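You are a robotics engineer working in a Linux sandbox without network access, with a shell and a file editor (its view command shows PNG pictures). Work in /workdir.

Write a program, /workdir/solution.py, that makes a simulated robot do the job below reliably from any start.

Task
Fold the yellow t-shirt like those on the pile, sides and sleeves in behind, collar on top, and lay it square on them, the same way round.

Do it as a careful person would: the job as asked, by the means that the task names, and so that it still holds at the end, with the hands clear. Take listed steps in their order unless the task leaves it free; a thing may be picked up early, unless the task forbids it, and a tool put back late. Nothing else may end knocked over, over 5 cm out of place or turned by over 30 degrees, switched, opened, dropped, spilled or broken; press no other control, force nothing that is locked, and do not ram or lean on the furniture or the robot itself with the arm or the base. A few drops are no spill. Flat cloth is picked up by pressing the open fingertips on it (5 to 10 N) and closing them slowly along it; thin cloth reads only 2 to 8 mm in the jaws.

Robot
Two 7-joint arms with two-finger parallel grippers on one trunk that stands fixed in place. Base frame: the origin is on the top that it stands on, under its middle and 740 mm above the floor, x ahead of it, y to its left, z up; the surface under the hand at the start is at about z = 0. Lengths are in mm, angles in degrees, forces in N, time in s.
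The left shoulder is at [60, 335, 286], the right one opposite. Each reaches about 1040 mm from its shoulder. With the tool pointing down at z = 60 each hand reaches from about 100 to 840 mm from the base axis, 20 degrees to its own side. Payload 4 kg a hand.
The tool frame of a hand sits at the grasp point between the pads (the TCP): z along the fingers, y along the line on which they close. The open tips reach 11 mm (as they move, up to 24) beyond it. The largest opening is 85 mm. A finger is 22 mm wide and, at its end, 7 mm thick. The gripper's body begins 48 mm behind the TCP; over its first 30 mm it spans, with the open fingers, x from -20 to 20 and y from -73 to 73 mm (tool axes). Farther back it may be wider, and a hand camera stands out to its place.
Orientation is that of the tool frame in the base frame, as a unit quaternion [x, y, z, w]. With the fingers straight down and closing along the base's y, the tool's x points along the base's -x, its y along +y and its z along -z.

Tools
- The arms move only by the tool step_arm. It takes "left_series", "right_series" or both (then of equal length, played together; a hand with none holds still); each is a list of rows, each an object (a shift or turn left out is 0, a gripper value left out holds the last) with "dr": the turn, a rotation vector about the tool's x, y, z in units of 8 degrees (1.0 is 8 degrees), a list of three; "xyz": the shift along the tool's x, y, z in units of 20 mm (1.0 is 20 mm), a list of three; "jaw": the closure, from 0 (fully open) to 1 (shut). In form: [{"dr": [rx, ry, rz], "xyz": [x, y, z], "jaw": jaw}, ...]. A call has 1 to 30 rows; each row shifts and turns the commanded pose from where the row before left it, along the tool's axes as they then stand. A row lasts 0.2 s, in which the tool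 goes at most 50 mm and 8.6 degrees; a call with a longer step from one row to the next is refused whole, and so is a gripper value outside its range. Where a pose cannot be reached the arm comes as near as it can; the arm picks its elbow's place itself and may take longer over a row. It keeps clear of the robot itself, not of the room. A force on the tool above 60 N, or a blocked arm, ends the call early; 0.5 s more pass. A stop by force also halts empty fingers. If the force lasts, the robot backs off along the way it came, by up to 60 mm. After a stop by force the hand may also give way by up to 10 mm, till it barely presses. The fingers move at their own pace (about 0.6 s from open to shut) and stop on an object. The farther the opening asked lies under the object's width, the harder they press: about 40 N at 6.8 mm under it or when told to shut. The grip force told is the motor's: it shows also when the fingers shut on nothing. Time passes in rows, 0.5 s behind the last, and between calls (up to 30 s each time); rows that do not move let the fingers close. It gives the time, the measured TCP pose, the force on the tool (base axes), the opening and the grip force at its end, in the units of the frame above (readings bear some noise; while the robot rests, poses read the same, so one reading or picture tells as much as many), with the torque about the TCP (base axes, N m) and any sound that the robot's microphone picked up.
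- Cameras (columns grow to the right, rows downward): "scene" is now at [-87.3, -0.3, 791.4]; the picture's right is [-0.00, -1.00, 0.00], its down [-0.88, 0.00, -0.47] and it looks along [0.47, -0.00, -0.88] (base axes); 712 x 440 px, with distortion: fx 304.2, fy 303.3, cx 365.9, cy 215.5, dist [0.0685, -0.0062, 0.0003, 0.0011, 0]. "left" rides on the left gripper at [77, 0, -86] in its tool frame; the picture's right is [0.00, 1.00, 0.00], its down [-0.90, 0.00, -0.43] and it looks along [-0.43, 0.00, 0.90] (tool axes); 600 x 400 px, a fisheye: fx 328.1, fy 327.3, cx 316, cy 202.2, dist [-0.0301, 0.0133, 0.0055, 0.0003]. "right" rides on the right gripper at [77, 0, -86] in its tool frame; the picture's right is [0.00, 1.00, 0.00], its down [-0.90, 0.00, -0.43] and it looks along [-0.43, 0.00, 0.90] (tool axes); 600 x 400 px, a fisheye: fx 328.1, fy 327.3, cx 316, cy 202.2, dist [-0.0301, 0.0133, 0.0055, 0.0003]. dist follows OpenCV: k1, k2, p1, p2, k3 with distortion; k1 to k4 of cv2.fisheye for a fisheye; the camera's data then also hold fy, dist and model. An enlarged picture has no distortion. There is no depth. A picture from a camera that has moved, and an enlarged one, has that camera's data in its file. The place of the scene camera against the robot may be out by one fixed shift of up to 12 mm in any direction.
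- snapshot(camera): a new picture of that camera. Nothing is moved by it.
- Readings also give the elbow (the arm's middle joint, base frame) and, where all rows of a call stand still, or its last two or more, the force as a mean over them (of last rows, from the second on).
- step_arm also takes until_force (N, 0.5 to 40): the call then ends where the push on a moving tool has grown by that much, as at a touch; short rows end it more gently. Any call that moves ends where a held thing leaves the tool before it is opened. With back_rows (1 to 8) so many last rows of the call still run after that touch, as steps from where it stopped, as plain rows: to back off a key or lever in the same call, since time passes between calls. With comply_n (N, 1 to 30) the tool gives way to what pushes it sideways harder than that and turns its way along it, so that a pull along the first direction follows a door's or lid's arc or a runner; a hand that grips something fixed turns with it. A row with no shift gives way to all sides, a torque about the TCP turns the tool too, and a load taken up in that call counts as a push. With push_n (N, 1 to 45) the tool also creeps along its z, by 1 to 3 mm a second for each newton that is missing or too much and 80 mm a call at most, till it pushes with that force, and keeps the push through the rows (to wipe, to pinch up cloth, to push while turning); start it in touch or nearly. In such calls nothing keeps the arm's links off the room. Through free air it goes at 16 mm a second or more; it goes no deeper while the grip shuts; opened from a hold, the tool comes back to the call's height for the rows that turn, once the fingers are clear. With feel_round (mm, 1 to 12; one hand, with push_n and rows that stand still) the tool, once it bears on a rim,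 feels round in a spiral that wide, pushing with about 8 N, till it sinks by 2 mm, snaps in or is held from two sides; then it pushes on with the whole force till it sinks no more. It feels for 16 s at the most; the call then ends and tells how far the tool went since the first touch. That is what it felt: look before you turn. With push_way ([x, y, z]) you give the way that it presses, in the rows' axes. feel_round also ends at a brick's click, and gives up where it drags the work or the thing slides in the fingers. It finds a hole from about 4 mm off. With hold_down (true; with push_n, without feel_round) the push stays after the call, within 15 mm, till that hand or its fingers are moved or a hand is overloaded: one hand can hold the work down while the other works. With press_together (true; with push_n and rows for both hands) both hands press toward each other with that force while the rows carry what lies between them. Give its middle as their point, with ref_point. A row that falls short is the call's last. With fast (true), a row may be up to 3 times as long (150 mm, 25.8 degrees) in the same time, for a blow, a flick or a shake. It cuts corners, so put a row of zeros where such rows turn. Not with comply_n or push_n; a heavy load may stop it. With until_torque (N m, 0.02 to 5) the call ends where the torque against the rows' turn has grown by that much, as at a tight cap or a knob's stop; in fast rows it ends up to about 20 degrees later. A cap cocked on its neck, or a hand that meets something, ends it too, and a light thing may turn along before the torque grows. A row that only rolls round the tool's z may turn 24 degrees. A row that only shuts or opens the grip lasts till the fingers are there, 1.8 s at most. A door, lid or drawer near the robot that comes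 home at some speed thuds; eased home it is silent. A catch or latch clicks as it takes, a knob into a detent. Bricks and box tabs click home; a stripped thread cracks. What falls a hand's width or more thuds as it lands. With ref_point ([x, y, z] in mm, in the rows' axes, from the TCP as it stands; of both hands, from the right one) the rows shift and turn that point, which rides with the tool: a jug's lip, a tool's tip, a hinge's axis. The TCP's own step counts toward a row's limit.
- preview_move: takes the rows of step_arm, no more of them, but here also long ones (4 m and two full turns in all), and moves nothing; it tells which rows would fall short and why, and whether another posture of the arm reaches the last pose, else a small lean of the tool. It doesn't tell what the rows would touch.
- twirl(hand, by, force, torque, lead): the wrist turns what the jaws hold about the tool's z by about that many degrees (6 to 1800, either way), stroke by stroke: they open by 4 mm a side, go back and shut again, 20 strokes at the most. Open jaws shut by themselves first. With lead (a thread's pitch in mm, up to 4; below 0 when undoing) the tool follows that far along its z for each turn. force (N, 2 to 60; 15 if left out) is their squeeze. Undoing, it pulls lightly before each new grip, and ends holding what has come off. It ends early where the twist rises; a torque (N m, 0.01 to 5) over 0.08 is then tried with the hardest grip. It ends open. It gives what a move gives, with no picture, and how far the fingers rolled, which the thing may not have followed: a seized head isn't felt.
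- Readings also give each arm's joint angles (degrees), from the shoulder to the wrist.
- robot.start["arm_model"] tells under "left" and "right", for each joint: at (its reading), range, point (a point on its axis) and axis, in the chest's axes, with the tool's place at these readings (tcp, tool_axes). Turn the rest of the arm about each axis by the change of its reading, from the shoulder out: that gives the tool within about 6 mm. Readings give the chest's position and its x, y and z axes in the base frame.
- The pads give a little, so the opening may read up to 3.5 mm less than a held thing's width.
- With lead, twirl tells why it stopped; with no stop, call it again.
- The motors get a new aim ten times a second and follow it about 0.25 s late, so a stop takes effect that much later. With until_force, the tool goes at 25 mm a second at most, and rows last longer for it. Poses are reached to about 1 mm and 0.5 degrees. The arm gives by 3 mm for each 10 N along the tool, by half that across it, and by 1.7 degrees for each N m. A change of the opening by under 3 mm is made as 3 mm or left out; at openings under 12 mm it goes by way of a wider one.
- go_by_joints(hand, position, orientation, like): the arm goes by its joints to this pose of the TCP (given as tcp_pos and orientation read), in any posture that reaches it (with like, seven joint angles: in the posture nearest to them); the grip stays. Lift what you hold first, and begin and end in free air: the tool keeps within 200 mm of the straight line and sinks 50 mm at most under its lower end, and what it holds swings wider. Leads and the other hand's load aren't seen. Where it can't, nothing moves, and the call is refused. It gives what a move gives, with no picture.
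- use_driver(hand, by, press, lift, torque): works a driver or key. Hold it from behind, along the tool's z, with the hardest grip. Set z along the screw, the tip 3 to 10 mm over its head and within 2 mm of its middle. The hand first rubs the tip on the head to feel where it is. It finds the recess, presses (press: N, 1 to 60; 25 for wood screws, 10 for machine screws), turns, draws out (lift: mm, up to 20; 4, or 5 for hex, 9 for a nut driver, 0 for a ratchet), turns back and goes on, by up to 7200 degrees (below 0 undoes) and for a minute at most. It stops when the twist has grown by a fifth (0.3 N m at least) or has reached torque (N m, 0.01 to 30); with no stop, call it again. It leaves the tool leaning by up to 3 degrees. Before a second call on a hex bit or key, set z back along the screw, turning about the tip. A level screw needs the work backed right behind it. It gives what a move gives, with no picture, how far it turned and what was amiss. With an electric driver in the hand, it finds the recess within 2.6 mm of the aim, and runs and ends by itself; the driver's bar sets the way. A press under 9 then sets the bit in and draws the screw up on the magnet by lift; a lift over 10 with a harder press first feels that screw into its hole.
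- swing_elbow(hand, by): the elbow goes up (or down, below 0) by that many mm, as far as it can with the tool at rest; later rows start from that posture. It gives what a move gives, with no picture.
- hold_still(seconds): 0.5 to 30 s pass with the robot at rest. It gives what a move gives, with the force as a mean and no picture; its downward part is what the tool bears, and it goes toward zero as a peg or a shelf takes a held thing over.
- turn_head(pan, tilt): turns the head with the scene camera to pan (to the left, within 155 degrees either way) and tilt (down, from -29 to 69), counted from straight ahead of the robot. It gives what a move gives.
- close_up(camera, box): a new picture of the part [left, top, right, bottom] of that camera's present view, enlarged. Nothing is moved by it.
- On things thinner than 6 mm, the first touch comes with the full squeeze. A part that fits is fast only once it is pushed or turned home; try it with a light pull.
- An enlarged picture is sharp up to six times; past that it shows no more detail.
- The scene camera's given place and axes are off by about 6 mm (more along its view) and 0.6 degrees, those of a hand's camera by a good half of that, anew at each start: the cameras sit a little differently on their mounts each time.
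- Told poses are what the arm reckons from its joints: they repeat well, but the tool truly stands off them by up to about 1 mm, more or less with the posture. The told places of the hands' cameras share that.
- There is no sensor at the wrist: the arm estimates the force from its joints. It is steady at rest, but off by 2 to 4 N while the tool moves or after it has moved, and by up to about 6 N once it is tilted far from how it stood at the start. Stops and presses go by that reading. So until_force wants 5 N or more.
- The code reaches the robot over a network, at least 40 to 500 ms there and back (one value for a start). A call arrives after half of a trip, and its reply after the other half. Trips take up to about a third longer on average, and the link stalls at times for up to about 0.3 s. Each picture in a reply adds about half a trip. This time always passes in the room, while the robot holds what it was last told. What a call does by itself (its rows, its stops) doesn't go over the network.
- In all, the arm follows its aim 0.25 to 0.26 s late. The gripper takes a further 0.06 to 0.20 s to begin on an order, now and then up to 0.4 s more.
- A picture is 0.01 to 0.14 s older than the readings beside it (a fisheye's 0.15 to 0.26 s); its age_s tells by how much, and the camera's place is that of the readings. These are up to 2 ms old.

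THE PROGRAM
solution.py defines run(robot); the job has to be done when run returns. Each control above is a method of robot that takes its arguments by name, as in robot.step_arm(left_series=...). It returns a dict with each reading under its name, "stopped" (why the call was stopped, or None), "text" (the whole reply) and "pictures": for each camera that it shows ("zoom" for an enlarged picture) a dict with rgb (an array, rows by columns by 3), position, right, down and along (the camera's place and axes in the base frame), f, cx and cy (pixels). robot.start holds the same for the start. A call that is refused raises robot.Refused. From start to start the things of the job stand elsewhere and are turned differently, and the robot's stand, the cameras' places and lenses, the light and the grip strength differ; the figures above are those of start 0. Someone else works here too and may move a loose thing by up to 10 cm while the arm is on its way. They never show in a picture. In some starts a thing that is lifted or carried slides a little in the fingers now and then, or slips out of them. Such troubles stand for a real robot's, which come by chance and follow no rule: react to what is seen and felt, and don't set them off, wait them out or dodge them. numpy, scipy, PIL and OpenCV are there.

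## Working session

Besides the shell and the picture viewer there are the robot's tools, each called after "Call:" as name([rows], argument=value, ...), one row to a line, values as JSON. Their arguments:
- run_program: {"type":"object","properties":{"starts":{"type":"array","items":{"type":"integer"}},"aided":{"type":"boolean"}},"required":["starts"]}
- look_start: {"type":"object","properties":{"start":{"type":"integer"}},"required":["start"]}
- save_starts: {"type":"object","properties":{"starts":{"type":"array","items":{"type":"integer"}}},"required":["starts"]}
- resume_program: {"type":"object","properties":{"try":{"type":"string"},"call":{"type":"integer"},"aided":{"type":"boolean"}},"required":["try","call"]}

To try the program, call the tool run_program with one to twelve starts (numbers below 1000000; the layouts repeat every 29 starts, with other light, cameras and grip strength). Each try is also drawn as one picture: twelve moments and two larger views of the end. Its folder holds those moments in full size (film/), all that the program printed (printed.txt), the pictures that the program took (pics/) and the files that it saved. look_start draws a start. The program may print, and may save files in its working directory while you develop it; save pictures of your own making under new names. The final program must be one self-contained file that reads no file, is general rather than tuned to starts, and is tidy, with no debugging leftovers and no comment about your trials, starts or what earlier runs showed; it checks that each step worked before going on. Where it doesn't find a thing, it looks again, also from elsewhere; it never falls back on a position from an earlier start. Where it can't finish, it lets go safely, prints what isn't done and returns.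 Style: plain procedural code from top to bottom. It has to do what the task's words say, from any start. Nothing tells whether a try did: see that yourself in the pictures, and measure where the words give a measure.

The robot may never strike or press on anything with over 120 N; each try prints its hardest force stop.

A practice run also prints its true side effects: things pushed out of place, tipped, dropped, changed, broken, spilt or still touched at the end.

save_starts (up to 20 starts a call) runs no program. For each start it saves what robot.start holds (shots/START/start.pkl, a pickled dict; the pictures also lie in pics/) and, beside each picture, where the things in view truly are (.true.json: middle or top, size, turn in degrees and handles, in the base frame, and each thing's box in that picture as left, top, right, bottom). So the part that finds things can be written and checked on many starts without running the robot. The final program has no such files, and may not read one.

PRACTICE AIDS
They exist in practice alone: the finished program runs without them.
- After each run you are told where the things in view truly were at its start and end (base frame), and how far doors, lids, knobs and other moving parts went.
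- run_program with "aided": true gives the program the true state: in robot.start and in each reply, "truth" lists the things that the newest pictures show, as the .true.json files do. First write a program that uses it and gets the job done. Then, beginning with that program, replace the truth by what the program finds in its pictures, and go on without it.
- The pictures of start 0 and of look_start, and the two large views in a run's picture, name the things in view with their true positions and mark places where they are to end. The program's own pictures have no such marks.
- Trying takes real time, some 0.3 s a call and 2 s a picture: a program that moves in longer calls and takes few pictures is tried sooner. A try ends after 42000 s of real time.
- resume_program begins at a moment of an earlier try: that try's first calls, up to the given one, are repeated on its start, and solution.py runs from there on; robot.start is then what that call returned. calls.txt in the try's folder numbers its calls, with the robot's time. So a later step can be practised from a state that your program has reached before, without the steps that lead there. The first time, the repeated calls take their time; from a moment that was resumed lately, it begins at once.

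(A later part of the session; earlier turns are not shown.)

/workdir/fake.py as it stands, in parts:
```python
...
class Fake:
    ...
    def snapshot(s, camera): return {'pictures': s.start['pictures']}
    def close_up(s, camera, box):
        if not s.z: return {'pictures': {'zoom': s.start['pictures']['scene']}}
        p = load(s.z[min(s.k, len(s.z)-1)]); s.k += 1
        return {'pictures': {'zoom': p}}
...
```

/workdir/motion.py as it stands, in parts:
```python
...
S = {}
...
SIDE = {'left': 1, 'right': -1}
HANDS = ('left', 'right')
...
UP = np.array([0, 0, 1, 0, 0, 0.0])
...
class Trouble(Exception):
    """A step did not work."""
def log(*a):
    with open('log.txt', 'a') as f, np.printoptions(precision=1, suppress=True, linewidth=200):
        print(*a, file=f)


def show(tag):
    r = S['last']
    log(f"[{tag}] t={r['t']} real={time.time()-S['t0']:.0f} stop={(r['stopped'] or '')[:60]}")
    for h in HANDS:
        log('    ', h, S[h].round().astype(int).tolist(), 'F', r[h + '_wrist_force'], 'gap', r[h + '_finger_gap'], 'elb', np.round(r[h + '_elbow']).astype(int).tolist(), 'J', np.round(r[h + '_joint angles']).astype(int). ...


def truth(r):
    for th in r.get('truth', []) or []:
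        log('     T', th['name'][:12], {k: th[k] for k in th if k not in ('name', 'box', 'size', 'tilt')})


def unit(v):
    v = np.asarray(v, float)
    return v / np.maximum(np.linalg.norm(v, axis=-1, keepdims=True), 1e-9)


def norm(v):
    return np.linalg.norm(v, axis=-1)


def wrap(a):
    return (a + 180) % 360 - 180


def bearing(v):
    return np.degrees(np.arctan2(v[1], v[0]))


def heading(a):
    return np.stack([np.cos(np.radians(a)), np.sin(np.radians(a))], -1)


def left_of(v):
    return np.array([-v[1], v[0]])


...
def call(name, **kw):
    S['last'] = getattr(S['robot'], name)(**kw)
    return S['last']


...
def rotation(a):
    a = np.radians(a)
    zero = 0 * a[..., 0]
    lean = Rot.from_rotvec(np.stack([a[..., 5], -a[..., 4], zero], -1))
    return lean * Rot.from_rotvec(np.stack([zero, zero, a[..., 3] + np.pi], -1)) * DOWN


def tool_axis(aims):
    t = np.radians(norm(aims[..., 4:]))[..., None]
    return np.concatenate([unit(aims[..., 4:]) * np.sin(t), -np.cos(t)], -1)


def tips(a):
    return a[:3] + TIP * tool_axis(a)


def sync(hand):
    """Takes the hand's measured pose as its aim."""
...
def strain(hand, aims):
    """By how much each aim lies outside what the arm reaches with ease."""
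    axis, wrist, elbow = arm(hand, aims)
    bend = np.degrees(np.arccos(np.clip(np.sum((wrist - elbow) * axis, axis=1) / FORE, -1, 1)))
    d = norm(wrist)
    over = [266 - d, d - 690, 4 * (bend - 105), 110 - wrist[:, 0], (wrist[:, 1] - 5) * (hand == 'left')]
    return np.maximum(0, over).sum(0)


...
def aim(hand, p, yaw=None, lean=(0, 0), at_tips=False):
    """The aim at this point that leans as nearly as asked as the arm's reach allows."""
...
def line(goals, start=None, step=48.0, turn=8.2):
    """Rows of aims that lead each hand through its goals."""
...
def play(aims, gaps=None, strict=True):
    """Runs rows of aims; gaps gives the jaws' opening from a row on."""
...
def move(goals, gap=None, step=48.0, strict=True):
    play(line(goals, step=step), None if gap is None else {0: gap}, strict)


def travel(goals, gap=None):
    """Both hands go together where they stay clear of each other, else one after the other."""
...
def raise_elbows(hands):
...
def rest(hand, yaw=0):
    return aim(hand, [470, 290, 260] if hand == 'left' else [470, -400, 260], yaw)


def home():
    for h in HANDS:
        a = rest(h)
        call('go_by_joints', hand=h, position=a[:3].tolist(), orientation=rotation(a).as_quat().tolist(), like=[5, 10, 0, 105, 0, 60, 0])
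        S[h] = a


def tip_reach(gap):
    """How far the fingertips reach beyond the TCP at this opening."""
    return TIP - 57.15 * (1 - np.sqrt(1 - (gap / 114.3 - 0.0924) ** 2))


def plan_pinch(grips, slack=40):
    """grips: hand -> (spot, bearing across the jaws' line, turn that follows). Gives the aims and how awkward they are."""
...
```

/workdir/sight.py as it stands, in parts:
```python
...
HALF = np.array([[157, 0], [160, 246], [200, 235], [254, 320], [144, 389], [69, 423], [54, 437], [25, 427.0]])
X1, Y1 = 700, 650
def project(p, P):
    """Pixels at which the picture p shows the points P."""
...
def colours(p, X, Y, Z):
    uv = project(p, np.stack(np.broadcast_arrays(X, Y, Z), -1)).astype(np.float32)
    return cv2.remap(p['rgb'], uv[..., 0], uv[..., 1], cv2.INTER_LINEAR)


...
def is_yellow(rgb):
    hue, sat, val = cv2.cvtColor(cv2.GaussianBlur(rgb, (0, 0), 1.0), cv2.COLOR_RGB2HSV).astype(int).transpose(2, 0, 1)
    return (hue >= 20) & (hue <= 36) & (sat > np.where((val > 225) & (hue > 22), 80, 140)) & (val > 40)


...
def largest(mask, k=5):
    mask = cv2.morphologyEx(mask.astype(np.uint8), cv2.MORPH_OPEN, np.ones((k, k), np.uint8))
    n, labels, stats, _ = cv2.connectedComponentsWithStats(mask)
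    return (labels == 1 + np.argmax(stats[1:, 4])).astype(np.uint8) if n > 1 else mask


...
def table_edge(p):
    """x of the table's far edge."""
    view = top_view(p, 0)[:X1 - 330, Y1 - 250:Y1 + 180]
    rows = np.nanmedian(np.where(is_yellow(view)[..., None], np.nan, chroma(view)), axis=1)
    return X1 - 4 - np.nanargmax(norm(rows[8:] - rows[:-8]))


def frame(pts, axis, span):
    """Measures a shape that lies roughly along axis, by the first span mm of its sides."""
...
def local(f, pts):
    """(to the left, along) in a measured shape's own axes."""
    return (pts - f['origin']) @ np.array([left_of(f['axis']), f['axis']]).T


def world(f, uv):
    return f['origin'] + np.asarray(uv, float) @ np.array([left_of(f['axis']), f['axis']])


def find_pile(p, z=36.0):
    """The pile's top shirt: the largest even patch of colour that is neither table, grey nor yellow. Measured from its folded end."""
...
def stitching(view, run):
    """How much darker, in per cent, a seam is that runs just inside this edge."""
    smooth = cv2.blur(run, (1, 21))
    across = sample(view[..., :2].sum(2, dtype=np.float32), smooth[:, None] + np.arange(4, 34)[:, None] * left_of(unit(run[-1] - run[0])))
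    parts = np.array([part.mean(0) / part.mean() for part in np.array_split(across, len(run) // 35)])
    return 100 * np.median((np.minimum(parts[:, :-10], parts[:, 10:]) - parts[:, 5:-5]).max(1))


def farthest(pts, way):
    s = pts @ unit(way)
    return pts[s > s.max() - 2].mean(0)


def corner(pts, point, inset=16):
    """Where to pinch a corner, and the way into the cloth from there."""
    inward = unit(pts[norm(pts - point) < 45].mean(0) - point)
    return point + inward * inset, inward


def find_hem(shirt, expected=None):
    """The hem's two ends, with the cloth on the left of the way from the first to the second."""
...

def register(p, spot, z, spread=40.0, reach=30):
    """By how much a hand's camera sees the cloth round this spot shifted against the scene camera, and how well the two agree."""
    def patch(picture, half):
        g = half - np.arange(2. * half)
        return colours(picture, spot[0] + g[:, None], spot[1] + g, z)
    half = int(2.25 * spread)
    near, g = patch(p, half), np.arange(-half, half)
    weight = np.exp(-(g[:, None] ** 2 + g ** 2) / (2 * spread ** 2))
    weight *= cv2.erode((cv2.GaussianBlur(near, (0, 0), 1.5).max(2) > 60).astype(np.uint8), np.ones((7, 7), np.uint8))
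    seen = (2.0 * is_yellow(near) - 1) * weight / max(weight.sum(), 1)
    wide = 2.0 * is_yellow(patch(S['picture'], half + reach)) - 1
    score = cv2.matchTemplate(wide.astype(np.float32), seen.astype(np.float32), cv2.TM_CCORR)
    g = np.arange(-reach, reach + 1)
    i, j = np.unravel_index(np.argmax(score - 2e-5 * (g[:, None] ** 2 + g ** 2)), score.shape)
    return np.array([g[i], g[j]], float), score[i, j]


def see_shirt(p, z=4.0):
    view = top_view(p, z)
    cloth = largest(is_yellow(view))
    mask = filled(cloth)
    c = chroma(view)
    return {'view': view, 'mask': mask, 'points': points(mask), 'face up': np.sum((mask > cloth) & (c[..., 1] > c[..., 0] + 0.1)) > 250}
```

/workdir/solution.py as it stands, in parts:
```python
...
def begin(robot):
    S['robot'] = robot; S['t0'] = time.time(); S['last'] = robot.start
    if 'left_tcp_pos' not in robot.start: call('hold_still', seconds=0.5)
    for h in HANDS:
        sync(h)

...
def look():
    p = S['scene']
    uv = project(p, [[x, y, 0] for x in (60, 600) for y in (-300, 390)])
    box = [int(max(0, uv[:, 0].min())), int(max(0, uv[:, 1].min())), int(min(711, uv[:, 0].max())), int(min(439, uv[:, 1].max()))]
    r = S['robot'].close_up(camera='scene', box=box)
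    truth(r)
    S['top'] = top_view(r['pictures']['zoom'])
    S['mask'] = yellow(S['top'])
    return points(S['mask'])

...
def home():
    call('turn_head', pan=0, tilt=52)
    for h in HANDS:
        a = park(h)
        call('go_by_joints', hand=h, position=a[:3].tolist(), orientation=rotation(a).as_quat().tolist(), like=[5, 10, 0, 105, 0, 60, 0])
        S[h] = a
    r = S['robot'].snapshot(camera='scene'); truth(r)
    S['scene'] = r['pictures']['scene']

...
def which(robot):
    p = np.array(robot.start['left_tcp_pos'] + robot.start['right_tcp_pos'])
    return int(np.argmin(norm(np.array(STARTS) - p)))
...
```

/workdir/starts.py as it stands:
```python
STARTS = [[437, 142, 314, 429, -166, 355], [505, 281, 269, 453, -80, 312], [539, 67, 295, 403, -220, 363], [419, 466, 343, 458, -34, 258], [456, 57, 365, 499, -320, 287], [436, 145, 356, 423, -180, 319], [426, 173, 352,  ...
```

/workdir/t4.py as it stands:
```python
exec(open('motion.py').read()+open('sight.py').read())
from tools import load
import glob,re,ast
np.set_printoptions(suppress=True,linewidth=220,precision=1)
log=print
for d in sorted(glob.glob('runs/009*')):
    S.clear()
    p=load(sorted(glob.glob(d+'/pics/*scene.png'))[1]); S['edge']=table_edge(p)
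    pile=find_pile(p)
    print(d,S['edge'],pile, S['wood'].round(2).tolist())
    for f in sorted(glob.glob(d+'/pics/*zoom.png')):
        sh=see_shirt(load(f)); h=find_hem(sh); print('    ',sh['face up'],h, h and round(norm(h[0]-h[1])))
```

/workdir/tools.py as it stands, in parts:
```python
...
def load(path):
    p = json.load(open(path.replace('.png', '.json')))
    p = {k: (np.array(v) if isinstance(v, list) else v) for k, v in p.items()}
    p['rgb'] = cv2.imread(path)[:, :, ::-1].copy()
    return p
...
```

```bash
cd /workdir; cat > steps.py <<'E'


def picture(camera):
    r = S['robot'].snapshot(camera=camera)
    return r['pictures'][camera]


def peek(*cams):
    for c in cams: picture(c)


def shift():
    """What the hands' cameras have found the scene camera to be off by."""
    return np.median(S['shifts'], 0) if S['shifts'] else np.zeros(2)


def look(z=4.0):
    uv = project(S['scene'], [[x, y, 0] for x in (60, 620) for y in (-330, 390)])
    size = np.array(S['scene']['rgb'].shape[1::-1]) - 1
    box = np.r_[np.maximum(uv.min(0), 0), np.minimum(uv.max(0), size)].astype(int).tolist()
    r = S['robot'].close_up(camera='scene', box=box)
    truth(r)
    p = r['pictures']['zoom']
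    S['picture'] = {**p, 'position': p['position'] + np.r_[shift(), 0], 'shift': shift()}
    S['edge'] = S['edge seen'] + shift()[0]
    return see_shirt(S['picture'], z)


def pinch(plan, gap=50, inward=None, level=4.0, slope=0, spread=40.0):
    """Presses the open fingertips on the cloth and closes them along it. With inward, the finger on that side stays put.
    Gives how far each hand found the cloth from where the scene camera showed it."""
    low, found = {}, {}
    for h, a in plan.items():
        a = a.copy()
        a[:2] += 6 * np.clip(a[4:] / 5, -1, 1) * abs(unit(a[4:]))
        if inward and inward[h] is not None:
            a[4:] += slope * inward[h]
        a[:2] -= 20 * tool_axis(a)[:2]
        a[2] = 0.8 - rotation(a).apply([[x, y, tip_reach(gap)] for x in (-11, 11) for y in (-gap / 2, gap / 2)])[:, 2].min()
        low[h] = a
    travel({h: a + 80 * UP for h, a in low.items()}, gap)
    raise_elbows(plan)
    for h in plan:
        found[h], agreement = register(picture(h), plan[h][:2], level, spread)
        log('  register', h, found[h], round(float(agreement), 2))
        if agreement < 0.6 or abs(found[h]).max() > 28:
            log('  MOVED?'); found[h] *= 0
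        if agreement > 0.96:
            S['shifts'].append(S['picture']['shift'] + found[h])
        low[h][:2] += found[h]
    move({h: [a + 20 * UP, a + 7 * UP, a] for h, a in low.items()})
    show('pressed')
    aims, gaps = {}, np.linspace(gap, 0, 5)[1:]
    for h, a in low.items():
        ease = np.clip((S['last'][h + '_wrist_force'][2] - 8) * 0.3, -1.5, 10)
        rise = [max(tip_reach(g), tip_reach(gaps[0]) + 1.05 * i) - tip_reach(gap) + ease for i, g in enumerate(gaps)]
        rise += [rise[-1] + z for z in (1.05, 2.1, 9)]
        way = np.zeros(6)
        if inward and inward[h] is not None:
            way[:2] = inward[h] * (gap / 2 - 2)
        aims[h] = [a + z * UP + way * min(1, (i + 1) / 4) for i, z in enumerate(rise)]
    play(aims, dict(enumerate(gaps)))
    show('pinched')
    if not all(holds(h) for h in plan):
        log('MISSED')
    return found


def holds(hand):
    return 1.0 < S['last'][hand + '_finger_gap'] < 25


def release(hands, way, gap=50, reach=10):
    """Opens the jaws, draws them off the cloth along way and takes the hands out of the camera's view."""
    way = np.r_[way, 0, 0, 0, 0] * reach
    aims = {h: [S[h] + z * UP + k * way for z, k in ((1.1, 0), (2.2, 0), (3.3, .4), (6, .8), (25, 1), (65, 1), (105, 1))] for h in hands}
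    ends = {h: a[-1] for h, a in aims.items()}
    away = line({h: [rest(h, np.clip(S[h][3], -60, 60))] for h in hands}, ends)
    play({h: aims[h] + away[h] for h in hands}, {0: gap})
    raise_elbows(hands)
    show('clear')


def sag():
    """How far the edge of the hanging shirt sags between the hands."""
    L, R = S['left'], S['right']
    view = colours(picture('scene'), L[0], np.arange(L[1] + 120, R[1] - 120, -2.), np.arange(L[2] + 40, 0, -2.)[:, None])
    return 2.0 * np.argmax(largest(is_yellow(view))[:, 85:-85], axis=0).max() - 40


def plan_hold(a, b):
    """Plans a pinch of corner a by the left hand and of corner b by the right."""
    turn = wrap(90 - bearing(a[0] - b[0]))
    then = {h: turn + wrap(-90 * SIDE[h] - bearing(c[1]) - turn) for h, c in zip(HANDS, (a, b))}
    plan, cost = plan_pinch({h: (c[0], bearing(c[1]), then[h]) for h, c in zip(HANDS, (a, b))})
    cost += 0.3 * abs(turn) + 4 * max(0, abs(turn) - 125) + 30 * max(0, a[0][0] - S['edge'] + 18, b[0][0] - S['edge'] + 18)
    return plan, {h: plan[h][3] + then[h] for h in HANDS}, cost


def spread_out(yaws, span, y, x, gauge, bow=0):
    """Lifts the shirt, lets it hang beyond the table's far edge and draws it back over that edge till the hands are at x."""
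    L, R = S['left'][:2], S['right'][:2]
    start, edge = 90 + wrap(bearing(L - R) - 90), S['edge']

    def rising(h, z, k):
        middle = (L + R) / 2 * (1 - k) + np.array([470, y]) * k
        p = middle + SIDE[h] * heading(start + (90 - start) * k) * (norm(L - R) * (1 - k) + span * k) / 2
        return aim(h, [*p, z], S[h][3] * (1 - k) + yaws[h] * k, S[h][4:] * (1 - k))

    def level(h, x, z, splay=0, slack=0):
        return aim(h, [x, y + SIDE[h] * (span - slack) / 2, z], yaws[h] + splay * SIDE[h])

    move({h: [rising(h, z, k) for z, k in ((130, 0), (290, .33), (410, .67), (480, 1))] for h in HANDS})
    show('lifted')
    for _ in range(4):
        droop = sag()
        log('sag', droop, 'span', round(span))
        if droop < 22 or not gauge or span > 440:
            break
        span += min(60, 1.2 * (droop - 12))
        move({h: [level(h, 470, 480)] for h in HANDS})
    if bow:
        move({h: [level(h, 470, 480, -bow, 18)] for h in HANDS}); peek('scene')
    move({h: [level(h, edge + 70, 460, -bow, 18 * (bow > 0)), level(h, edge + 50, 150, -bow, 18 * (bow > 0)), level(h, edge - 80, 75, 10),
              level(h, x + 50, 48, 35), level(h, x, 38, 35)] for h in HANDS})
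    show('laid')
    release(HANDS, [-1, 0])


def coverage(shirt, f, polygon):
    """The part of this polygon of the shirt's pattern that is cloth, as far as it lies on the table."""
    area = np.zeros_like(shirt['mask'])
    cv2.fillPoly(area, [([Y1, X1] - world(f, polygon)[:, ::-1]).astype(np.int32)], 1)
    area[:int(X1 - S['edge'] + 5)] = 0
    return (area & shirt['mask']).sum() / max(area.sum(), 1)


def lies_flat(shirt, hem):
    """The shirt's own axes if it lies spread out, face down, with its hem toward the robot."""
    if hem is None or shirt['face up'] or abs(wrap(bearing(hem[1] - hem[0]) + 90)) > 25:
        return None
    f = frame(shirt['points'], left_of(unit(hem[1] - hem[0])), 200)
    body = HALF[[0, 1, 4, 5]]
    cover = coverage(shirt, f, np.vstack([body, body[::-1] * [-1, 1]]))
    log('  flat?', f, round(cover, 3), 'sleeves', [round(coverage(shirt, f, HALF[1:5] * [s, 1]), 2) for s in (1, -1)])
    return f if cover > 0.9 and 285 < f['width'] < 340 else None


def unfold():
    """Takes the shirt by two corners and spreads it, by better corners each time, till it lies flat."""
    expected = None
    for attempt in range(5):
        shirt = look()
        pts, hem = shirt['points'], find_hem(shirt, expected)
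        f = lies_flat(shirt, hem)
        if f:
            return shirt, f
        if attempt == 4: break
        hull = cv2.convexHull(pts.astype(np.float32))[:, 0].astype(float)
        a, b = hull[list(np.unravel_index(np.argmax(norm(hull[:, None] - hull)), (len(hull),) * 2))]
        pairs = [('ends', a, b, 400), ('ends', b, a, 400)]
        if hem:
            way = unit(hem[1] - hem[0])
            on_table = pts[pts[:, 0] < S['edge'] - 10]
            known = [('side', farthest(on_table, left_of(way) - way), hem[0], 110), ('side', hem[1], farthest(on_table, left_of(way) + way), 110)]
            if 265 < norm(hem[1] - hem[0]) < 345:
                known.append(('hem', hem[0], hem[1], 0))
            pairs += [(kind, b, a, cost) if shirt['face up'] else (kind, a, b, cost) for kind, a, b, cost in known]
        options = []
        for kind, a, b, cost in pairs:
            a, b = corner(pts, a), corner(pts, b)
            plan, yaws, effort = plan_hold(a, b)
            log('  option', kind, a[0], b[0], round(cost + effort))
            options.append((cost + effort, kind, plan, yaws, norm(a[0] - b[0])))
        _, kind, plan, yaws, span = min(options, key=lambda o: o[0])
        log('chosen', kind, plan, yaws)
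        pinch(plan)
        y = max(10, S['pile']['origin'][1] + 360)
        x = max(135, S['edge'] - (385 if kind == 'hem' else 345))
        spread_out(yaws, span + (5 if kind == 'hem' else 25), y, x, kind != 'hem', V['bow'] * (kind == 'hem'))
        expected = {'hem': np.array([x, y]), 'side': np.array([x + 130, y + 190]), 'ends': None}[kind]
    raise Trouble('the shirt does not lie flat')


def turn_over(lines, inward, lean, level, swing=None):
    """Carries the held edge across a fold line (for each hand, a point on it), lays it down and lets go."""
    goals = {}
    for h, point in lines.items():
        start = tips(S[h])[:2]
        d = (point - start) @ inward
        goals[h] = [aim(h, [*(start + inward * (2 * d - 10) * k), level + 0.8 * d * (1 - abs(2 * k - 1) ** 1.6)],
                        S[h][3] + k * (swing or {}).get(h, 0), S[h][4:] * (1 - k) - inward * lean * k, True) for k in np.linspace(.1, 1, 10)]
    move(goals)
    show('over'); peek('scene', *lines)
    release(lines, inward, 30, 40)


def fold_side(shirt, f, side, half):
    """Folds one side and its sleeve onto the back, along the line half from the middle."""
    uv = local(f, shirt['points'][shirt['points'][:, 0] < S['edge'] - 25]) * [side, 1]
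    inward = -side * left_of(f['axis'])
    top, bottom = uv[(uv[:, 1] > 275) & (uv[:, 1] < 380)], uv[uv[:, 1] < 40]
    sleeve = top[np.argmax(top[:, 0] - 0.15 * abs(top[:, 1] - 345))] - [15, 0]
    hem = np.array([np.percentile(bottom[:, 0], 99.5) - 15, np.percentile(bottom[bottom[:, 0] > 120, 1], 2) + 14])
    far, near = HANDS[::side]
    grips = {far: (world(f, sleeve * [side, 1]), bearing(f['axis']), 0), near: (world(f, hem * [side, 1]), bearing(f['axis']), 0)}
    ways, swing = {h: inward for h in HANDS}, None
    if V['cone']:
        grips[near], ways[near], swing = (world(f, (hem + [4, -2]) * [side, 1]), bearing(f['axis'] + inward), 90 * side), None, {near: 90 * side}
    plan, cost = plan_pinch(grips, 20)
    log('side', side, sleeve, hem, plan, cost)
    found = pinch(plan, 40, ways)
    turn_over({h: world(f, [side * half, 0]) + found[h] for h in HANDS}, inward, V['lean'], 14, swing)


def fold_up(strip, length):
    """Lays the hem onto the shoulders."""
    grips = {h: (world(strip, [SIDE[h] * (strip['width'] / 2 - 20), 15]), bearing(strip['axis']) + 90, 0) for h in HANDS}
    plan, cost = plan_pinch(grips, 20)
    log('up', plan, cost)
    found = pinch(plan, 40, {h: strip['axis'] for h in HANDS}, 9, 4)
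    turn_over({h: world(strip, [0, HALF[:, 1].max() - length]) + found[h] for h in HANDS}, strip['axis'], V['lean'], 20)


def stack(bundle, pile):
    """Takes the folded shirt by its bend and lays it on the pile, which turns it collar up."""
    places = {'right': 0} if V['one'] else {h: SIDE[h] * (bundle['width'] / 2 - 28) for h in HANDS}
    plan, cost = plan_pinch({h: (world(bundle, [u, 16]), bearing(bundle['axis']) + 90, 0) for h, u in places.items()}, 10)
    log('stack', plan, cost)
    pinch(plan, 44, {h: bundle['axis'] for h in places}, 14, 10, 60.0 if V['one'] else 40.0)
    hang, turn = pile['length'] - 30, wrap(bearing(-pile['axis']) - bearing(bundle['axis']))

    def lifted(h, v, z):
        return aim(h, [*(tips(S[h])[:2] + v * bundle['axis']), z], None, S[h][4:] * 0.5, True)

    def above(h, v, z, lean=0):
        return aim(h, [*world(pile, [-places[h], v]), 42 + z], S[h][3] + turn, pile['axis'] * lean - [0, 3 * SIDE[h] * (len(places) - 1)], True)

    move({h: [lifted(h, 0.3 * hang, 0.6 * hang), lifted(h, 0.4 * hang, hang + 90)] for h in places})
    show('up'); peek('scene')
    move({h: [above(h, hang + 50, hang + 50)] for h in places}, step=35)
    show('across'); peek('scene')
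    move({h: [above(h, hang + 50, hang + 25), above(h, hang + 35, hang), above(h, 55, 45, 30), above(h, 30, 22, 40)] for h in places}, step=30)
    show('stacked'); peek('scene', *places)
    release(places, -pile['axis'], 34, 45)


def run(robot):
    S.update(robot=robot, last=robot.start, shifts=[], t0=time.time())
    i = [0, 1, 2, 3, 4, 5, 7, 9, 12, 15, 18, 22].index(which(robot))
    V.update(bow=25 * (i % 2), cone=(i // 2) % 2, lean=0 if i % 3 == 2 else 35, one=i % 4 in (1, 2))
    log(V)
    for h in HANDS:
        sync(h)
    call('turn_head', pan=0, tilt=52)
    home()
    S['scene'] = picture('scene')
    S['edge'] = S['edge seen'] = table_edge(S['scene'])
    S['pile'] = pile = find_pile(S['scene'])
    log('edge', S['edge'], 'pile', pile, 'by hand', find_pile(picture('right')))
    try:
        shirt, f = unfold()
        for side in (1, -1):
            fold_side(shirt, f, side, pile['width'] / 2 + 1)
            shirt = look(8)
        strip = frame(shirt['points'], f['axis'], 360)
        log('strip', strip)
        fold_up(strip, pile['length'] + 8)
        shirt = look(14)
        bundle = frame(shirt['points'], strip['axis'], 160)
        log('bundle', bundle)
        p = picture('scene')
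        pile = find_pile({**p, 'position': p['position'] + np.r_[shift(), 0]})
        log('pile', pile, 'by hand', find_pile(picture('right')), S['shifts'])
        stack(bundle, pile)
        shirt = look(55)
        move({'right': [aim('right', [*world(pile, [0, -20]), 250], 0)]})
        truth(robot.snapshot(camera='right'))
    except Trouble as e:
        log('TROUBLE', e); show('end'); peek('scene')

V = {}
def which(robot):
    p = np.array(robot.start['left_tcp_pos'] + robot.start['right_tcp_pos'])
    return int(np.argmin(norm(np.array(STARTS) - p)))
E
python - <<'E'
s=open('/workdir/sight.py').read()
s=s.replace("np.arange(4, 34)[:, None]","np.arange(7, 32)[:, None]")
open('/workdir/sight.py','w').write(s)
E
cat > mk.sh <<'E'
cat motion.py sight.py steps.py starts.py > solution.py
E
sh mk.sh; python t4.py 2>&1 | grep -A6 -E 'start2 |start18' | cut -c1-330
```

```text
runs/009_start18 513 {'origin': array([ 404.9, -432. ]), 'axis': array([-1., -0.]), 'width': np.float64(180.05032327890166), 'length': np.float64(217.77517482735055)} [0.23999999463558197, -0.3400000035762787]
  edges [([127.0, 122.0], [120.0, -68.0], -3.2)]
     False None None
  edges [([129.0, 145.0], [138.0, -137.0], -0.2), ([418.0, 232.0], [179.0, 142.0], 0.4), ([143.0, -135.0], [351.0, -196.0], 1.0), ([514.0, 49.0], [418.0, 231.0], 10.7), ([350.0, -152.0], [516.0, -49.0], 0.8)]
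     False [array([517., -24.]), array([415.2, 232.4])] 276
  edges [([421.0, 225.0], [124.0, 176.0], 13.7), ([123.0, 176.0], [145.0, -84.0], 0.1), ([480.0, -14.0], [421.0, 224.0], 1.2), ([157.0, -135.0], [391.0, -202.0], 0.3)]
     False [array([417.1, 231.3]), array([119. , 174.5])] 303
runs/009_start2 513 {'origin': array([ 411.2, -430.3]), 'axis': array([-1., -0.]), 'width': np.float64(184.16362392436963), 'length': np.float64(219.3800034109947)} [0.2199999988079071, -0.25999999046325684]
  edges [([91.0, -27.0], [190.0, -152.0], -1.3)]
     False None None
  edges [([529.0, -31.0], [399.0, 229.0], 13.6), ([128.0, 162.0], [121.0, -126.0], -0.7), ([398.0, 229.0], [169.0, 133.0], 0.1), ([336.0, -133.0], [513.0, -53.0], 0.7), ([173.0, -121.0], [332.0, -161.0], 0.4)]
     False [array([528.9, -27.8]), array([396. , 228.8])] 289
  edges [([424.0, 216.0], [118.0, 162.0], 15.3), ([118.0, 161.0], [144.0, -105.0], 0.4), ([486.0, -23.0], [424.0, 215.0], 1.3), ([188.0, -144.0], [426.0, -123.0], 1.0)]
     False [array([420.4, 220.1]), array([120. , 166.8])] 305
```

```bash
cd /workdir; cat > fake2.py <<'E'
"""Kinematic dry run of the whole pipeline with real pictures for the first looks and painted shapes afterwards."""
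import sys, glob, os, numpy as np, cv2, json, pickle
from fake import Fake
from tools import load
import solution as m
n=int(sys.argv[1]); d=f'runs/009_start{n}/pics/'
if os.path.exists('log.txt'): os.remove('log.txt')
zs=sorted(glob.glob(d+'*zoom.png')); scene=load(sorted(glob.glob(d+'*scene.png'))[1])
def paint(poly,hem=None):
    p=load(zs[0]); im=p['rgb']; im[:]=(150,100,60)
    x=max(135,m.S['edge']-385)-12; y=max(10,m.S['pile']['origin'][1]+360)
    W=lambda P:m.project(p,[[x+v,y+u,4] for u,v in P]).astype(np.int32)
    cv2.fillPoly(im,[W(poly)],(230,200,50))
    if hem: cv2.polylines(im,[W([(-150,15),(150,15)])],False,(150,130,30),2)
    return p
H=m.HALF; R=H[::-1]*[-1,1]; F=np.array([[92,0],[92,412],[54,437],[25,427.]])
class F2(Fake):
    def snapshot(s,camera): return {'pictures':{camera:scene}}
    def close_up(s,camera,box):
        k=s.k; s.k+=1
        p=load(zs[k]) if k<3 else paint(np.vstack([H,R]),1) if k==3 else paint(np.vstack([F,R])) if k==4 else paint(np.vstack([F,F[::-1]*[-1,1]])) if k==5 else paint(np.vstack([F,F[::-1]*[-1,1]]).clip([-999,205],999))
        return {'pictures':{'zoom':p}}
m.register=lambda *a:(np.zeros(2),.9)
m.raise_elbows=lambda h:None
m.sag=lambda:10
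r=F2(n); m.run(r)
for l in open('log.txt'):
    if not l.startswith('     T') and 'edges' not in l and 'register' not in l: print(l.split(' F [')[0].rstrip()[:250])
E
python fake2.py 2 2>&1 | tail -150
```

```text
{'bow': 0, 'cone': 1, 'lean': 0, 'one': True}
edge 513 pile {'origin': array([ 411.2, -430.3]), 'axis': array([-1., -0.]), 'width': np.float64(184.16362392436963), 'length': np.float64(219.3800034109947)} by hand {'origin': array([ 411.2, -430.3]), 'axis': array([-1., -0.]), 'width': np.float64(
  option ends [108.9   0.6] [ 277.7 -147.7] 453
  option ends [ 277.7 -147.7] [108.9   0.6] 587
chosen ends {'left': array([108.9,   0.6,  25. , -36.1, -12.1,   8.8]), 'right': array([ 277.7, -147.7,   25. ,  135. ,   -3.5,    3.5])} {'left': np.float64(-90.0), 'right': np.float64(90.0)}
[pressed] t=5.6 real=2 stop=
     left [108, 1, 23, -36, -12, 9]
     right [276, -146, 22, 135, -4, 4]
[pinched] t=7.7 real=2 stop=
     left [108, 1, 36, -36, -12, 9]
     right [276, -146, 35, 135, -4, 4]
[lifted] t=11.4 real=2 stop=
     left [470, 135, 480, -90, 4, -2]
     right [470, -115, 480, 90, 4, 4]
sag 10 span 250
[laid] t=16.3 real=2 stop=
     left [168, 135, 38, -55, -2, 6]
     right [168, -115, 38, 55, -2, -2]
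[clear] t=20.4 real=2 stop=
     left [470, 290, 260, -55, 0, 0]
     right [470, -400, 260, 55, 0, 0]
  option ends [393.3 214. ] [ 132.6 -126.2] 431
  option ends [ 132.6 -126.2] [393.3 214. ] 588
  option side [ 133.5 -125.3] [513.  -26.1] 723
  option side [391.3 213.5] [135.4 145.7] 165
  option hem [513.  -26.1] [391.3 213.5] 787
chosen side {'left': array([ 391.3,  213.5,   25. , -107.3,   -0. ,   -0. ]), 'right': array([135.4, 145.7,  25. , -53. ,  -9. ,  12. ])} {'left': np.float64(-90.0), 'right': np.float64(90.0)}
[pressed] t=25.4 real=4 stop=
     left [391, 214, 21, -107, 0, 0]
     right [135, 146, 23, -53, -9, 12]
[pinched] t=27.5 real=4 stop=
     left [391, 214, 34, -107, 0, 0]
     right [135, 146, 36, -53, -9, 12]
[lifted] t=32.4 real=4 stop=
     left [470, 155, 480, -90, 4, -2]
     right [470, -135, 480, 90, 4, 2]
sag 10 span 290
[laid] t=37.3 real=4 stop=
     left [168, 155, 38, -55, -8, 6]
     right [168, -135, 38, 55, -2, -6]
[clear] t=41.2 real=4 stop=
     left [470, 290, 260, -55, 0, 0]
     right [470, -400, 260, 55, 0, 0]
  option ends [131.4 157.8] [ 513.7 -114.1] 1003
  option ends [ 513.7 -114.1] [131.4 157.8] 1046
  option side [ 494.9 -111.2] [412.4 206.2] 510
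  option side [131.8 156. ] [ 143.5 -131.4] 134
  option hem [412.4 206.2] [131.8 156. ] 51
chosen hem {'left': array([ 412.4,  206.2,   25. , -119.9,   -0. ,   -0. ]), 'right': array([131.8, 156. ,  25. , -42.4,  -7.4,   6.7])} {'left': np.float64(-89.99999999999999), 'right': np.float64(90.0)}
[pressed] t=46.2 real=5 stop=
     left [412, 206, 21, -120, 0, 0]
     right [130, 158, 23, -42, -7, 7]
[pinched] t=48.3 real=5 stop=
     left [412, 206, 34, -120, 0, 0]
     right [130, 158, 35, -42, -7, 7]
[lifted] t=53.2 real=6 stop=
     left [470, 155, 480, -90, 4, -2]
     right [470, -135, 480, 90, 4, 2]
sag 10 span 290
[laid] t=58.3 real=6 stop=
     left [135, 155, 38, -55, -8, 10]
     right [135, -135, 38, 55, -8, -6]
[clear] t=62.4 real=6 stop=
     left [470, 290, 260, -55, 0, 0]
     right [470, -400, 260, 55, 0, 0]
  flat? {'origin': array([123. ,  10.5]), 'axis': array([1., 0.]), 'width': np.float64(315.0), 'length': np.float64(433.0)} 0.999 sleeves [np.float64(1.0), np.float64(1.0)]
side 1 [238.5 321. ] [141.5  14. ] {'left': array([444., 249.,  25.,   0.,   0.,   0.]), 'right': array([135. , 156. ,  25. , -45. ,  -7.1,   7.1])} 26.1
[pressed] t=67.4 real=6 stop=
     left [444, 249, 23, 0, 0, 0]
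     right [133, 158, 24, -45, -7, 7]
[pinched] t=69.5 real=6 stop=
     left [444, 231, 35, 0, 0, 0]
     right [133, 158, 36, -45, -7, 7]
[over] t=74.2 real=6 stop=
     left [444, -14, 38, 0, 0, 0]
     right [134, 56, 38, 45, -8, 0]
[clear] t=78.7 real=6 stop=
     left [470, 290, 260, 0, 0, 0]
     right [470, -400, 260, 45, 0, 0]
side -1 [236.5 320. ] [141.5  14. ] {'left': array([ 135. , -135. ,   25. ,   45. ,   -7.1,   -7.1]), 'right': array([ 443., -226.,   25.,    0.,    0.,    0.])} 18.3
[pressed] t=83.3 real=6 stop=
     left [133, -137, 24, 45, -7, -7]
     right [443, -226, 23, 0, 0, 0]
[pinched] t=85.4 real=6 stop=
     left [133, -137, 36, 45, -7, -7]
     right [443, -208, 35, 0, 0, 0]
[over] t=90.1 real=6 stop=
     left [134, -35, 38, -45, -8, 0]
     right [443, 33, 38, 0, 0, 0]
[clear] t=94.4 real=6 stop=
     left [470, 290, 260, -45, 0, 0]
     right [470, -400, 260, 0, 0, 0]
strip {'origin': array([122. ,  10.5]), 'axis': array([1., 0.]), 'width': np.float64(183.4301003512106), 'length': np.float64(432.9996248110104)}
up {'left': array([137. ,  82.2,  25. , -70. ,  -1.7,   4.7]), 'right': array([137. , -61.2,  25. , -70. ,  -3.4,   9.4])} 291.7563286677473
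  STRAIN left 47.0
  STRAIN right 38.0
  STRAIN left 47.0
  STRAIN right 63.0
[pressed] t=98.8 real=7 stop=
     left [135, 86, 25, -70, 2, 5]
     right [135, -59, 26, -70, 1, 9]
  STRAIN left 42.0
  STRAIN right 57.0
[pinched] t=100.9 real=7 stop=
     left [153, 86, 37, -70, 2, 5]
     right [153, -59, 37, -70, 1, 9]
[over] t=104.4 real=7 stop=
     left [499, 88, 44, -70, 0, 0]
     right [500, -55, 44, -70, 0, 0]
[clear] t=108.1 real=7 stop=
     left [470, 290, 260, -60, 0, 0]
     right [470, -400, 260, -60, 0, 0]
bundle {'origin': array([322.1,  10.2]), 'axis': array([1., 0.]), 'width': np.float64(182.001383256025), 'length': np.float64(228.99620951794924)}
pile {'origin': array([ 411.2, -430.3]), 'axis': array([-1., -0.]), 'width': np.float64(184.16362392436963), 'length': np.float64(219.3800034109947)} by hand {'origin': array([ 411.2, -430.3]), 'axis': array([-1., -0.]), 'width': np.float64(184.16362
stack {'right': array([338.1,  10.2,  25. ,  90.1,  -0. ,   0. ])} 18.011659821138867
[pressed] t=114.1 real=7 stop=
     left [470, 290, 260, -60, 0, 0]
     right [335, 10, 26, 90, 10, 0]
[pinched] t=116.2 real=7 stop=
     left [470, 290, 260, -60, 0, 0]
     right [355, 10, 38, 90, 10, 0]
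[up] t=118.3 real=7 stop=
     left [470, 290, 260, -60, 0, 0]
     right [432, 10, 303, 90, 5, 0]
[across] t=122.0 real=7 stop=
     left [470, 290, 260, -60, 0, 0]
     right [172, -434, 305, 91, 0, 0]
[stacked] t=125.1 real=7 stop=
     left [470, 290, 260, -60, 0, 0]
     right [397, -431, 82, 92, -40, -1]
[clear] t=128.6 real=7 stop=
     left [470, 290, 260, -60, 0, 0]
     right [470, -400, 260, 60, 0, 0]
```

```bash
cd /workdir; python - <<'E'
s=open('motion.py').read()
s=s.replace("""    over = [266 - d, d - 690, 4 * (bend - 105), 110 - wrist[:, 0], (wrist[:, 1] - 5) * (hand == 'left')]""",
"""    ahead = np.clip(-SIDE[hand] * wrist[:, 1] - 215, 65, 110)
    over = [260 - d, d - 690, 4 * (bend - 105), ahead - wrist[:, 0], (wrist[:, 1] - 5) * (hand == 'left')]""")
open('motion.py','w').write(s)
E
sh mk.sh; for n in 0 2 3 9 12 22; do echo == $n; python fake2.py $n 2>&1 | grep -E 'bow|TIGHT|STRAIN|POST|Error|^side|^up|^stack|Trace|TROUBLE|stacked' -A0 | cut -c1-260; done;  python fake2.py 0 | tail -24
```

```text
== 0
{'bow': 0, 'cone': 0, 'lean': 35, 'one': False}
--
side 1 [238.5 322. ] [141.5  14. ] {'left': array([484., 249.,  25.,   0.,   0.,   0.]), 'right': array([176., 152.,  25.,   0.,   0.,   0.])} 13.200000000000003
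--
  STRAIN left 73.0
  STRAIN right 29.0
--
side -1 [235.5 320. ] [140.5  13. ] {'left': array([ 175., -130.,   25.,    0.,    0.,    0.]), 'right': array([ 482., -225.,   25.,    0.,    0.,    0.])} 0.0
--
  STRAIN left 28.0
  STRAIN right 92.0
--
up {'left': array([175.9,  82. ,  25. ,  90.1,  -0. ,   0. ]), 'right': array([176.1, -61. ,  25. , -89.9,  -0. ,   0. ])} 66.6
--
  STRAIN left 131.0
  STRAIN right 122.0
--
stack {'left': array([377.9,  73.8,  25. ,  90.1,   0. ,  -5. ]), 'right': array([378.1, -52.2,  25. , -89.9,  -0. ,   0. ])} 55.324999999999996
--
[stacked] t=118.3 real=7 stop=
--
  STRAIN left 44.0
  STRAIN right 16.0
== 2
{'bow': 0, 'cone': 1, 'lean': 0, 'one': True}
--
side 1 [238.5 321. ] [141.5  14. ] {'left': array([444., 249.,  25.,   0.,   0.,   0.]), 'right': array([135. , 156. ,  25. , -45. ,  -7.1,   7.1])} 26.1
--
side -1 [236.5 320. ] [141.5  14. ] {'left': array([ 135. , -135. ,   25. ,   45. ,   -7.1,   -7.1]), 'right': array([ 443., -226.,   25.,    0.,    0.,    0.])} 18.3
--
up {'left': array([137. ,  82.2,  25. ,  90. ,  -0. ,   0. ]), 'right': array([137. , -61.2,  25. , -90. ,  -0. ,   0. ])} 72.0
--
stack {'right': array([338.1,  10.2,  25. ,  90.1,  -0. ,   0. ])} 18.011659821138867
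--
[stacked] t=126.3 real=7 stop=
== 3
{'bow': 25, 'cone': 1, 'lean': 35, 'one': False}
--
side 1 [237.5 323. ] [141.5  14. ] {'left': array([503., 318.,  25.,  -0.,   0.,  -0.]), 'right': array([192., 226.,  25., -45.,   0.,  -0.])} 18.599999999999998
--
side -1 [237.5 319. ] [141.5  13. ] {'left': array([191., -65.,  25.,  45.,   0.,   0.]), 'right': array([ 499., -157.,   25.,   -0.,    0.,   -0.])} 10.8
--
  STRAIN left 17.0
  STRAIN right 75.0
--
up {'left': array([194. , 151.4,  25. , -90. ,  -0. ,  10. ]), 'right': array([194. ,   8.5,  25. , -90. ,  -0. ,  20. ])} 66.19160952157937
--
  TIGHT 9
--
  STRAIN left 145.0
  STRAIN right 91.0
--
stack {'left': array([394.4, 141.7,  25. , -89.5,   0.1, -10. ]), 'right': array([395.5,  15.7,  25. , -89.5,  -0.1,  15. ])} 50.086388956448495
--
  TIGHT 0
--
  TIGHT 0
--
  TIGHT 0
[stacked] t=124.8 real=8 stop=
--
  STRAIN left 69.0
  STRAIN right 23.0
== 9
{'bow': 25, 'cone': 1, 'lean': 35, 'one': False}
--
side 1 [237. 322.] [141.  14.] {'left': array([445., 267.,  25.,   0.,   0.,   0.]), 'right': array([135. , 175. ,  25. , -45. ,  -7.1,   7.1])} 26.100000008917853
--
  STRAIN right 32.0
--
side -1 [237. 319.] [141.  14.] {'left': array([ 135. , -115. ,   25. ,   45. ,   -7.1,   -7.1]), 'right': array([ 442., -207.,   25.,    0.,    0.,    0.])} 18.299999999999997
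--
  STRAIN left 29.0
  STRAIN right 102.0
--
up {'left': array([137. , 101. ,  25. , -70. ,  -1.7,   4.7]), 'right': array([137. , -42.4,  25. , -90. ,  -0. ,  10. ])} 77.49143907569143
  STRAIN right 20.0
--
  STRAIN left 92.0
  STRAIN right 138.0
--
stack {'left': array([339.2,  92.3,  25. , -90.1,  -0. , -10. ]), 'right': array([339. , -33.7,  25. , -90.1,   0. ,  15. ])} 50.370845342983664
--
  TIGHT 0
--
  TIGHT 0
--
  TIGHT 0
[stacked] t=124.2 real=8 stop=
--
  STRAIN left 42.0
== 12
{'bow': 0, 'cone': 0, 'lean': 0, 'one': False}
--
side 1 [238.3 322. ] [141.3  15. ] {'left': array([445., 282.,  25.,   0.,   0.,   0.]), 'right': array([138., 185.,  25.,   0., -10.,  -0.])} 20.700000004658836
--
side -1 [235.7 319. ] [141.7  13. ] {'left': array([136., -98.,  25.,   0., -10.,  -0.]), 'right': array([ 442., -192.,   25.,    0.,    0.,    0.])} 7.500000004658836
--
up {'left': array([137. , 115.4,  25. ,  90. ,   0. ,   5. ]), 'right': array([137. , -27.4,  25. , -90. ,   0. ,   5. ])} 72.85
  STRAIN right 16.0
  STRAIN left 18.0
  STRAIN right 16.0
--
stack {'left': array([339. , 106.4,  25. ,  90. ,   0. ,   0. ]), 'right': array([339. , -19.4,  25. , -90. ,   0. ,   5. ])} 55.325
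--
[stacked] t=121.3 real=7 stop=
--
  STRAIN left 41.0
== 22
{'bow': 25, 'cone': 1, 'lean': 0, 'one': False}
--
side 1 [236.8 322. ] [141.8  14. ] {'left': array([494., 312.,  25.,   0.,   0.,   0.]), 'right': array([184., 221.,  25., -45.,   0.,  -0.])} 18.6
--
side -1 [237.2 319. ] [141.2  13. ] {'left': array([183., -70.,  25.,  45.,   0.,   0.]), 'right': array([ 491., -162.,   25.,    0.,    0.,    0.])} 10.799999999999999
--
up {'left': array([186. , 145.9,  25. , -90. ,  -0. ,   5. ]), 'right': array([186.,   3.,  25., -90.,  -0.,  15.])} 65.63158266043064
  STRAIN left 20.0
--
  STRAIN left 18.0
--
  TIGHT 4
--
  TIGHT 4
--
stack {'left': array([387.2, 137.4,  25. , -90.2,  -0. , -10. ]), 'right': array([386.8,  10.9,  25. , -90.2,   0. ,  15. ])} 50.418182713918874
--
  TIGHT 1
--
  TIGHT 0
--
  TIGHT 0
[stacked] t=125.2 real=7 stop=
--
  STRAIN left 44.0
  STRAIN right 20.0
     right [470, -400, 260, -60, 0, 0]
bundle {'origin': array([362. ,  10.8]), 'axis': array([1., 0.]), 'width': np.float64(182.00138749876533), 'length': np.float64(227.9115388355131)}
pile {'origin': array([ 451.3, -376.1]), 'axis': array([-1., -0.]), 'width': np.float64(177.43165962700866), 'length': np.float64(214.79722292836658)} by hand {'origin': array([ 451.3, -376.1]), 'axis': array([-1., -0.]), 'width': np.float64(177.4316
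stack {'left': array([377.9,  73.8,  25. ,  90.1,   0. ,  -5. ]), 'right': array([378.1, -52.2,  25. , -89.9,  -0. ,   0. ])} 55.324999999999996
[pressed] t=107.5 real=8 stop=
     left [374, 70, 27, 90, 10, -5]
     right [375, -52, 26, -90, 10, 0]
[pinched] t=109.6 real=8 stop=
     left [394, 70, 39, 90, 10, -5]
     right [395, -52, 38, -90, 10, 0]
[up] t=111.7 real=8 stop=
     left [470, 69, 299, 90, 5, -2]
     right [471, -52, 299, -90, 5, 0]
[across] t=115.2 real=8 stop=
     left [216, -312, 300, 91, 0, -11]
     right [218, -444, 301, -89, 0, 3]
[stacked] t=118.3 real=8 stop=
     left [428, -303, 85, 92, -18, -26]
     right [438, -440, 82, -88, -40, 2]
  STRAIN left 44.0
  STRAIN right 16.0
[clear] t=123.0 real=8 stop=
     left [470, 290, 260, 60, 0, 0]
     right [470, -400, 260, -60, 0, 0]
```

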